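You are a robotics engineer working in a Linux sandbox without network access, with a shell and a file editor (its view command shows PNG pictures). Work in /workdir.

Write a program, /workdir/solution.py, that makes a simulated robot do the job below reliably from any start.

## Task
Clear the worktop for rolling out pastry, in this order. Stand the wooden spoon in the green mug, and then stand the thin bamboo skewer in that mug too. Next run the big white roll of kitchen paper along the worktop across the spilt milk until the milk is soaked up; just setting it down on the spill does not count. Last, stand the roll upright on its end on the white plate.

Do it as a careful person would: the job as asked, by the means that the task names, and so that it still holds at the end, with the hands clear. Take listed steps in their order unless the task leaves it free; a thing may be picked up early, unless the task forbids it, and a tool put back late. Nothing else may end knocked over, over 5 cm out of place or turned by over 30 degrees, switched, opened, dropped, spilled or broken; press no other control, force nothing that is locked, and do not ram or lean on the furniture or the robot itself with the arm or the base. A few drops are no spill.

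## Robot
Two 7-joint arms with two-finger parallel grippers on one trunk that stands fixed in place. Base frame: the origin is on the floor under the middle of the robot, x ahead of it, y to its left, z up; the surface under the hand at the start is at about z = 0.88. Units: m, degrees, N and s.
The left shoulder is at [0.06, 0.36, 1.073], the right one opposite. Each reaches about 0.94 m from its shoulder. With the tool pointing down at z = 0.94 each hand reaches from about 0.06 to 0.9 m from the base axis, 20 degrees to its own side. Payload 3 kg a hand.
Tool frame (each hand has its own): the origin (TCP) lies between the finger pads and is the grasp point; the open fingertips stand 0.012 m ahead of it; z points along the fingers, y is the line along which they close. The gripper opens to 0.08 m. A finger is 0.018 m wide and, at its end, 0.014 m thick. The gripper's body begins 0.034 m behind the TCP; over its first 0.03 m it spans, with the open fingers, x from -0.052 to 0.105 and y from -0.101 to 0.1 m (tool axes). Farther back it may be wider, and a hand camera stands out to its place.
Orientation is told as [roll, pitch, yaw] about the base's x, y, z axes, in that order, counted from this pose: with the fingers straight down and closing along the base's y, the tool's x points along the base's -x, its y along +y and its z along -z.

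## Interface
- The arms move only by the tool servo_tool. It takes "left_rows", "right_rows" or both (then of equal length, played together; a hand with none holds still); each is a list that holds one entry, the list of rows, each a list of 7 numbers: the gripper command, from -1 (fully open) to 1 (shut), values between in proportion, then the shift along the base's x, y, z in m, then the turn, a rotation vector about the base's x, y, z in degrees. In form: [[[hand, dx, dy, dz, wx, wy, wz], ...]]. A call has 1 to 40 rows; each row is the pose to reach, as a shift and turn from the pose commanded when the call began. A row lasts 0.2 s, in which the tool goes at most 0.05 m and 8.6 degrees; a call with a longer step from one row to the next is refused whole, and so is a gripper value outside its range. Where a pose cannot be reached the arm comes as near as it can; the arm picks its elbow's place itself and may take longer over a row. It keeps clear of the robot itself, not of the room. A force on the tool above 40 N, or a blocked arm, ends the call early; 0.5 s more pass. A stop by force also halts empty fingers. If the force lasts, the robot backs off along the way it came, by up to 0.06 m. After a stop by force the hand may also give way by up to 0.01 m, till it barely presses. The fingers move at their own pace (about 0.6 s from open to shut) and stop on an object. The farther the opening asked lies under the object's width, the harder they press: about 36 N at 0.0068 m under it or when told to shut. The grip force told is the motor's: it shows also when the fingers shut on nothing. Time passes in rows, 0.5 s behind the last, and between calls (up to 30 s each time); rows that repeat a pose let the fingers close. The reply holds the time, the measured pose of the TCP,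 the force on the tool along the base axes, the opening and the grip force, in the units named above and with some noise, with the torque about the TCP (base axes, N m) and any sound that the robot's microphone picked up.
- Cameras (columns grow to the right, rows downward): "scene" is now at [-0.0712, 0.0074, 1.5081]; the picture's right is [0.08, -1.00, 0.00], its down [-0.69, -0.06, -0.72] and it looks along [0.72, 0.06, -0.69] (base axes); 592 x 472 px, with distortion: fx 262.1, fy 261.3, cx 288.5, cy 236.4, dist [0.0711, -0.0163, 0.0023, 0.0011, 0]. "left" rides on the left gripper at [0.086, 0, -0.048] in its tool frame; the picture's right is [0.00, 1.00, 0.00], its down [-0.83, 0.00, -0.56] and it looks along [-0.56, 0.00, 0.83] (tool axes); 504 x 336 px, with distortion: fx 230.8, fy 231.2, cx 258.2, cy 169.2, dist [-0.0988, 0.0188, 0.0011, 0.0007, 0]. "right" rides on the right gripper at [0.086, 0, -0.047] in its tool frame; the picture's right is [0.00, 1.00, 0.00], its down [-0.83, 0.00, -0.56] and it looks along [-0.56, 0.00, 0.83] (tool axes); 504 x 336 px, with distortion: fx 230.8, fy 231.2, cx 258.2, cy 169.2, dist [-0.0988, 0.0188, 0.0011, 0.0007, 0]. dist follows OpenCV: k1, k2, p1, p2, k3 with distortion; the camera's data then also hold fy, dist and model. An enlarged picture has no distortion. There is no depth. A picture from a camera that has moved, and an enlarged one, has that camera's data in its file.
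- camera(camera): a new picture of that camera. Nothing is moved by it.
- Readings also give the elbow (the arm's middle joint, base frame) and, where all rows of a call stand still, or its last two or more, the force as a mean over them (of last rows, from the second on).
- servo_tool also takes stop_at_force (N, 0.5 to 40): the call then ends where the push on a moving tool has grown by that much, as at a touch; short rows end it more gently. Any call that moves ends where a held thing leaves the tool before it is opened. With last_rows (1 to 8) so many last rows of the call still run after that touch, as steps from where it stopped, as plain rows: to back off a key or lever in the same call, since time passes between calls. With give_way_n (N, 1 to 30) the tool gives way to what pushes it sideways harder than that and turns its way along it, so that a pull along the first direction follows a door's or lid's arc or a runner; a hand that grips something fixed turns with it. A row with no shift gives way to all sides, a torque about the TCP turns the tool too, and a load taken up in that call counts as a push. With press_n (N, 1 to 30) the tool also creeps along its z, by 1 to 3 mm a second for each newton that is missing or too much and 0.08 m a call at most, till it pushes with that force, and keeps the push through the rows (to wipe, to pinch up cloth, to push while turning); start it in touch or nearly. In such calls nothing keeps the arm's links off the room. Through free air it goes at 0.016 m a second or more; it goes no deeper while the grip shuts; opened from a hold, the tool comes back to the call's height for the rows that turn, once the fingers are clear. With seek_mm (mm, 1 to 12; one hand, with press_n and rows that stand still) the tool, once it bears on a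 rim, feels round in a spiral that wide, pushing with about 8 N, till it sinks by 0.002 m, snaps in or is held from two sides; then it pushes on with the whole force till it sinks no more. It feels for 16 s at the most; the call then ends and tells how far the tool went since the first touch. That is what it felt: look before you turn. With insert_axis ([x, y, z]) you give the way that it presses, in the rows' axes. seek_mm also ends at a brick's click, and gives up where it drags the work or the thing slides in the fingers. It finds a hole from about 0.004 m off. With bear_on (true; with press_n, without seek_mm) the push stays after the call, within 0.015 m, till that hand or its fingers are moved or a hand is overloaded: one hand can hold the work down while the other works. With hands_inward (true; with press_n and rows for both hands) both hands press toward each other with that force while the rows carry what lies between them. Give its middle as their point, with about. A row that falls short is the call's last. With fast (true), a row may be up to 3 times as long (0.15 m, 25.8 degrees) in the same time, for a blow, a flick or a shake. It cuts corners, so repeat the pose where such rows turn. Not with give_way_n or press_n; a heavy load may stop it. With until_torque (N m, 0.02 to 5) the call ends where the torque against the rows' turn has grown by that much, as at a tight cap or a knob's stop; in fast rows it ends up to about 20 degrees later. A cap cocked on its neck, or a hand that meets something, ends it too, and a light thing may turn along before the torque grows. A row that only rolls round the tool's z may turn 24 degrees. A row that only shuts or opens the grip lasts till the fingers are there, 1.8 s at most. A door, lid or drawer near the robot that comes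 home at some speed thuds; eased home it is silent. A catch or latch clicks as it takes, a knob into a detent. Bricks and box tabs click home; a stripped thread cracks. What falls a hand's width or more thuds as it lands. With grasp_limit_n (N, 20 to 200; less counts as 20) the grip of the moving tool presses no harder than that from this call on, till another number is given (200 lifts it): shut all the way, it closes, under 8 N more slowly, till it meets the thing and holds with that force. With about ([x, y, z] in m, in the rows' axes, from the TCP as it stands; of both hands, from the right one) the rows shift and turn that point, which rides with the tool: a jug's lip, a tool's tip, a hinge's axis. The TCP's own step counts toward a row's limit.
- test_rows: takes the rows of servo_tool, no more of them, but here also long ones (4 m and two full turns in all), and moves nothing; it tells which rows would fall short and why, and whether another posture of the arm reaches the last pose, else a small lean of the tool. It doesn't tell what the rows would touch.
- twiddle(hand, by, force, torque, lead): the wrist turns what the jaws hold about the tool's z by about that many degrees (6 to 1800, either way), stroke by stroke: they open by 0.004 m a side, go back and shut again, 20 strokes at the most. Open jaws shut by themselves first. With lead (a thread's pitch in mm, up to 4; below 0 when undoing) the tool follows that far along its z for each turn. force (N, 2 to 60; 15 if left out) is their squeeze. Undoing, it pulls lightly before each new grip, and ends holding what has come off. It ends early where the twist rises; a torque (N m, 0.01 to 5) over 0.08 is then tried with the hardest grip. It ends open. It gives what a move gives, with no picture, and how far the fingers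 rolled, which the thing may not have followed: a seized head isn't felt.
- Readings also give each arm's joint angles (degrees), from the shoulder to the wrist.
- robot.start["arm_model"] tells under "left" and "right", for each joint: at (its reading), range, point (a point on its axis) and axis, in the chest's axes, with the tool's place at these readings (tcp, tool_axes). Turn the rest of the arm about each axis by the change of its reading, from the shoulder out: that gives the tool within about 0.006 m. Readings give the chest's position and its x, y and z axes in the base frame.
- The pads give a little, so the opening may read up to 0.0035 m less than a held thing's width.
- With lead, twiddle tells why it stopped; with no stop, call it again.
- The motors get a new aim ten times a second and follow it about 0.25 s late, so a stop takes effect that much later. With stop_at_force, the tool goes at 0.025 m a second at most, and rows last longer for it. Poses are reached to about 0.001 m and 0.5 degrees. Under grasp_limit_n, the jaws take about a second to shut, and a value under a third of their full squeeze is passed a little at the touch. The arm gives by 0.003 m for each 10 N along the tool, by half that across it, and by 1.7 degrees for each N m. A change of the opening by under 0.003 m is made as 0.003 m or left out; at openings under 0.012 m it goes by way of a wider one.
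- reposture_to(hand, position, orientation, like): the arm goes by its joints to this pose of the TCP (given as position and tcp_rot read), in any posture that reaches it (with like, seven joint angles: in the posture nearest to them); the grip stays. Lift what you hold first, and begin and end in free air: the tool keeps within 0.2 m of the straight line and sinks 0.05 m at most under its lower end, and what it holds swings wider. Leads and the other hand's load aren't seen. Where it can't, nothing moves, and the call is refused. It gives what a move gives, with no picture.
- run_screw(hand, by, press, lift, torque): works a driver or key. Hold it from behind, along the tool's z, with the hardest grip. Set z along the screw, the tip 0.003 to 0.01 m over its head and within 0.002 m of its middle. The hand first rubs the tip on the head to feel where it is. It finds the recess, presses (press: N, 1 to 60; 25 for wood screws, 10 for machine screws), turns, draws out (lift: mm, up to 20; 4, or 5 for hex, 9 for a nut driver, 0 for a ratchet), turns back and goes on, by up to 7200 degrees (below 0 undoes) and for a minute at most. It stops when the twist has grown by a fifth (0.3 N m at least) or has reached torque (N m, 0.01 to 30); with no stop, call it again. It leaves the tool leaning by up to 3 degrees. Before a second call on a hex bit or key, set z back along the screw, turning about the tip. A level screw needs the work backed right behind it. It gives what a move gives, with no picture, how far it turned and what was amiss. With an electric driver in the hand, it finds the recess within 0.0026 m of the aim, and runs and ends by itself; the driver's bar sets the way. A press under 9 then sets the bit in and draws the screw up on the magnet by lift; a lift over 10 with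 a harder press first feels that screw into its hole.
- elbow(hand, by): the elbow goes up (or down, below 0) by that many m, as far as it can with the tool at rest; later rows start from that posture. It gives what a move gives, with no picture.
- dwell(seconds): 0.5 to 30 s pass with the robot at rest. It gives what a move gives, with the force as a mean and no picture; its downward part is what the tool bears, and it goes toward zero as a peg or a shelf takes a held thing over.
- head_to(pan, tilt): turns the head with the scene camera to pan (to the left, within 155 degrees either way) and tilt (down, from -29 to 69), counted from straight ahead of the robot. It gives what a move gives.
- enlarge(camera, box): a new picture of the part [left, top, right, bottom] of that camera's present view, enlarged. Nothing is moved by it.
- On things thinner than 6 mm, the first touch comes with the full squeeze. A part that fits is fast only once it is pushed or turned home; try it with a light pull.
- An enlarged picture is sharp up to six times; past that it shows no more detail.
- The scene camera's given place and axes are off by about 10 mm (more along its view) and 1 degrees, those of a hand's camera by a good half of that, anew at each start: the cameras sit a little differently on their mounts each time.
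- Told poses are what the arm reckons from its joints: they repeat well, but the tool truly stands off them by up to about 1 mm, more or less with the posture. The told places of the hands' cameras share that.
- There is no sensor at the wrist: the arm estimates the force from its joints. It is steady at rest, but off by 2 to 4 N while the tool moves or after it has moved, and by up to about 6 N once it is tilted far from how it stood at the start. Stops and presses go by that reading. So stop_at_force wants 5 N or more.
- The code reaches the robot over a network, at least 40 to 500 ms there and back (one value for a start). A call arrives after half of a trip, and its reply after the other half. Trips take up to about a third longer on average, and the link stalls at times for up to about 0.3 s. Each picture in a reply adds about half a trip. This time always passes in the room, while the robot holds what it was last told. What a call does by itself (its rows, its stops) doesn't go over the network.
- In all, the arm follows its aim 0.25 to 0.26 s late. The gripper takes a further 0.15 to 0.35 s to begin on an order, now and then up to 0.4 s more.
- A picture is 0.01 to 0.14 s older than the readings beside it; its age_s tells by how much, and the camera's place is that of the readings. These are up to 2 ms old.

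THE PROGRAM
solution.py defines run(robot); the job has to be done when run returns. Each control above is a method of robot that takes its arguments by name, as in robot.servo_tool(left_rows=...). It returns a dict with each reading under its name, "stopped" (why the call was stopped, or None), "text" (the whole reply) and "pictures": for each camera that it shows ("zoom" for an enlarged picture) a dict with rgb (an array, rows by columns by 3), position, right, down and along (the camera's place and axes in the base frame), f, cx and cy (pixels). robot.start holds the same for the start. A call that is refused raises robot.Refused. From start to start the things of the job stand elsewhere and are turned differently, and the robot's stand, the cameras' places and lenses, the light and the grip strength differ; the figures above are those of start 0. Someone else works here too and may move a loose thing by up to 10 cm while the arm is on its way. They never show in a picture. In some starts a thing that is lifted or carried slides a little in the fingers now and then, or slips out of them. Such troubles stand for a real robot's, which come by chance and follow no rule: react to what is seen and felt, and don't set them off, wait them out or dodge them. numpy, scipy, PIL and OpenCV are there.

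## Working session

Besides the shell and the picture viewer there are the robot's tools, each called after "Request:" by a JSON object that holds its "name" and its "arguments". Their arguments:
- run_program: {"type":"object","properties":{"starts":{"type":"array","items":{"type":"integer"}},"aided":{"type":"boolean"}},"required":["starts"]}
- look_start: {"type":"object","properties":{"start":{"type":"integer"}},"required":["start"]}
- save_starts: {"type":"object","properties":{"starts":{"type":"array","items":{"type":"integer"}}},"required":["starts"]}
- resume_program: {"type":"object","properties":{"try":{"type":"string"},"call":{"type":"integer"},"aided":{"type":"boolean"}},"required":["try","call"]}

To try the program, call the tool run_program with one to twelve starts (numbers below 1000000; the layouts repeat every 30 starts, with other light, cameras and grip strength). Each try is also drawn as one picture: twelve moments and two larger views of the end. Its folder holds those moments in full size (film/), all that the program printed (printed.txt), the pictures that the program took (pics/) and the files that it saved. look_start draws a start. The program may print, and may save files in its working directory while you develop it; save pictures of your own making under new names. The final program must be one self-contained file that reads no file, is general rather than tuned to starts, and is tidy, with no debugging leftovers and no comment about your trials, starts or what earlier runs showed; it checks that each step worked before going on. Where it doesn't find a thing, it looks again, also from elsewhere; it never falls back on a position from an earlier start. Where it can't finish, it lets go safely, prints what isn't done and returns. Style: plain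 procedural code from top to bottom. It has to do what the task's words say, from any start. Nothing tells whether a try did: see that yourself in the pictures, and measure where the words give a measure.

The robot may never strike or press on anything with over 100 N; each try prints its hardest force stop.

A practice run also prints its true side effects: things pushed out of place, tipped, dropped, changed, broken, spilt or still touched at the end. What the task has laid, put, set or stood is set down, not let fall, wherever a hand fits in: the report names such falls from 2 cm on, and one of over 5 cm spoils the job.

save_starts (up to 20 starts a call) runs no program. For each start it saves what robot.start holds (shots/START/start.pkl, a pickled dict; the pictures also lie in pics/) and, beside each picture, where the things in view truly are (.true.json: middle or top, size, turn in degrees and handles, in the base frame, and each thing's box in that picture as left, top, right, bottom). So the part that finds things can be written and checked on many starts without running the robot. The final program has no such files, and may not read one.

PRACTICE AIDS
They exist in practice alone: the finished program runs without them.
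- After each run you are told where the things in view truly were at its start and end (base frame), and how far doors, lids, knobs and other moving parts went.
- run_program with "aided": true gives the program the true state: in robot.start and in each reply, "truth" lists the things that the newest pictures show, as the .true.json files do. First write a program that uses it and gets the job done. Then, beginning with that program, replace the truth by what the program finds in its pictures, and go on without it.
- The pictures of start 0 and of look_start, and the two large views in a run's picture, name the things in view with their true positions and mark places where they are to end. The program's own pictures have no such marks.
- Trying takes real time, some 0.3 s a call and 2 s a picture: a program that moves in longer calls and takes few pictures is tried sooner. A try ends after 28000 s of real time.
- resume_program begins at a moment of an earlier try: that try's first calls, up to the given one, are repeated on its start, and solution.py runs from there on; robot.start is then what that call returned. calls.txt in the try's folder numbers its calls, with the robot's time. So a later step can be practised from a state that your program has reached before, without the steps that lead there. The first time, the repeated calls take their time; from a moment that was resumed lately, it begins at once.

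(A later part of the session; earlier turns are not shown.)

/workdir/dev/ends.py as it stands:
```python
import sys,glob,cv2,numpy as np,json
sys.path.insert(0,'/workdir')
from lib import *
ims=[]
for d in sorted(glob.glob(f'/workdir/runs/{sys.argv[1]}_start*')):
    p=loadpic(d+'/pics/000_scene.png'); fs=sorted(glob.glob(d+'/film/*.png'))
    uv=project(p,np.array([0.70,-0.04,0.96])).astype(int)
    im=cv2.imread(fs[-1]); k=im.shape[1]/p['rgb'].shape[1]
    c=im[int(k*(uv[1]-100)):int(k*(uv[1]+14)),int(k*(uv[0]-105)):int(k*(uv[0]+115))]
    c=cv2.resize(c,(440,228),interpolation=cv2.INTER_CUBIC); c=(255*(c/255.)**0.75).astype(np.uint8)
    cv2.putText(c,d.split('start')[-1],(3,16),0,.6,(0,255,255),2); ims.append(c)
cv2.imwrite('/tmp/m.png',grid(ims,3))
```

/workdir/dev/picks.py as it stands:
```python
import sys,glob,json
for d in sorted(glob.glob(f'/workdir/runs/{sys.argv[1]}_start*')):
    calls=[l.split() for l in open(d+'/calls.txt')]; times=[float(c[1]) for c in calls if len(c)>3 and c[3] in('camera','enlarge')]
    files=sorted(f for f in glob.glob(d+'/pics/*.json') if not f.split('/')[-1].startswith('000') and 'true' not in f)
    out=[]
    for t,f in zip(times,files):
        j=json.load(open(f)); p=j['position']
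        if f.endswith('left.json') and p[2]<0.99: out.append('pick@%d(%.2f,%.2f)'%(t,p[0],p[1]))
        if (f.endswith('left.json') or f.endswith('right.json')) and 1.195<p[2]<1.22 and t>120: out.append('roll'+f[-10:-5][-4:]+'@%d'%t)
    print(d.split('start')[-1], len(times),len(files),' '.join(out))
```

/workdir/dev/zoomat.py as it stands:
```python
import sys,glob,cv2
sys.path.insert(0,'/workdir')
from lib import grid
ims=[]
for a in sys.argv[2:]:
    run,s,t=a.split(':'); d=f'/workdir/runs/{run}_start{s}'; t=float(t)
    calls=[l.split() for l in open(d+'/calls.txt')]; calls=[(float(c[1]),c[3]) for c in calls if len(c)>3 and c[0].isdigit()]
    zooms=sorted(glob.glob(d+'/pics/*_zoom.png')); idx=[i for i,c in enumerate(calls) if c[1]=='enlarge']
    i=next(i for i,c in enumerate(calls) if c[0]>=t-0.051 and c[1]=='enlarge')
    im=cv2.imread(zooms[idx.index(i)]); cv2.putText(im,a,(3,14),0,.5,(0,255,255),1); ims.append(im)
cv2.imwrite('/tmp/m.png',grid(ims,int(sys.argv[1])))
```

```bash
cd /workdir && python3 dev/ends.py 043 && python3 dev/picks.py 043 | sed -e 's/([^)]*)//g'; cmp solution.py final_043.py && cmp solution.py runs/043_start250/solution.py && echo same
```

```text
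201 80 80 pick@88 pick@106 pick@184 rollleft@254 rollight@327
202 80 80 pick@83 pick@102 pick@186 rollleft@261 rollight@343
203 78 78 pick@76 pick@91 pick@164 rollleft@228 rollight@292
205 102 102 pick@80 pick@96 pick@167 pick@209 pick@251 rollight@313 rollight@386
207 75 75 pick@75 pick@135 rollleft@190 rollight@260
209 75 75 pick@82 pick@150 rollleft@218 rollight@285
210 73 73 pick@84 pick@158 rollleft@222 rollight@296
211 73 73 pick@74 pick@144 rollleft@198 rollight@253
213 73 73 pick@71 pick@135 rollleft@189 rollight@253
214 75 75 pick@74 pick@130 rollleft@191 rollight@245
215 84 84 pick@80 pick@147 pick@192 rollleft@259 rollight@326
250 78 78 pick@74 pick@90 pick@160 rollight@224 rollight@292
same
```

View /tmp/m.png

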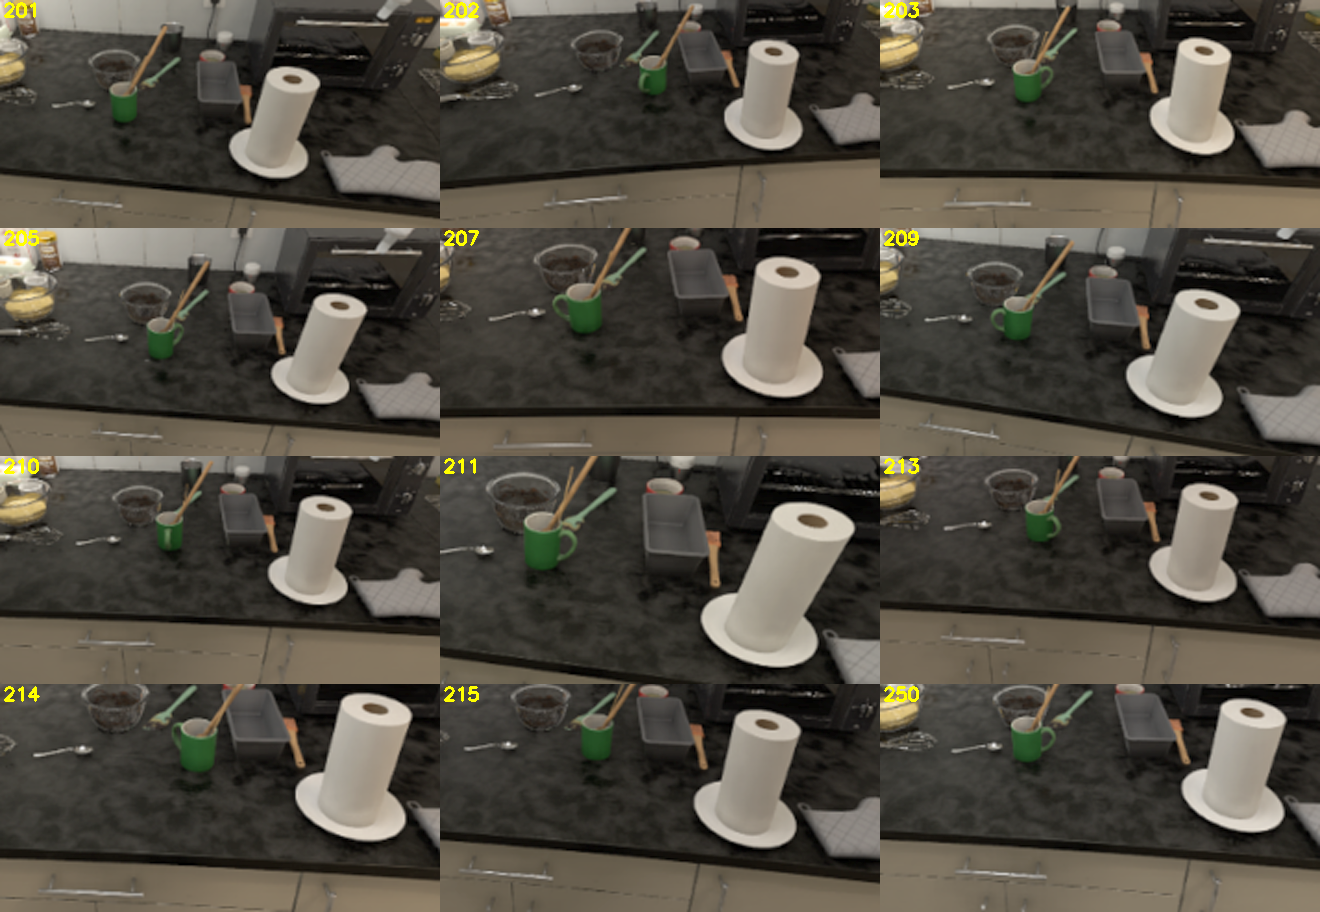

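```bash
cd /workdir && for s in 205 215; do awk '$4=="enlarge" && $2>135 && $2<250 {printf "%s ", $2}' runs/043_start$s/calls.txt; echo; done; python3 dev/zoomat.py 5 043:205:158 043:205:200 043:205:242 043:215:138 043:215:183 && python3 -c "
import cv2; im=cv2.imread('/tmp/m.png'); cv2.imwrite('/tmp/m.png',cv2.resize(im,None,fx=0.5,fy=0.5,interpolation=cv2.INTER_AREA))"; grep -c -E 'DBG|pickle|truth' solution.py
```

```text
139.4 140.5 159.7 189.5 190.6 192.2 201.7 232.0 233.2 234.5 244.2 
139.7 176.8 178.0 179.5 184.4 214.7 215.4 220.7 221.4 226.4 235.9 237.0 248.1 249.2 
0
```

View /tmp/m.png

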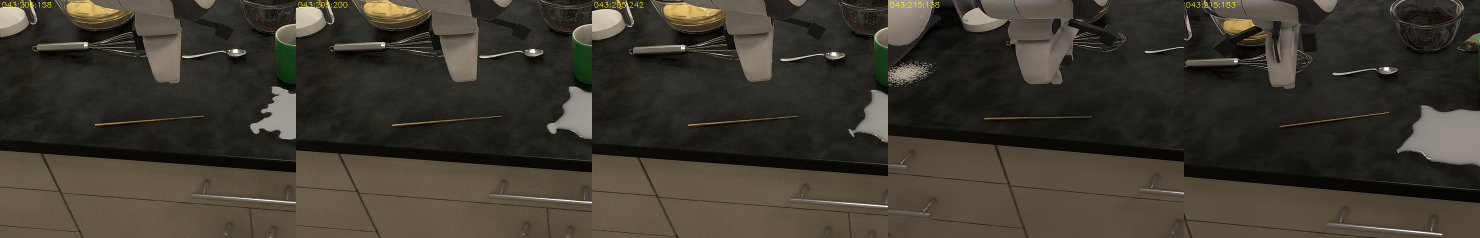

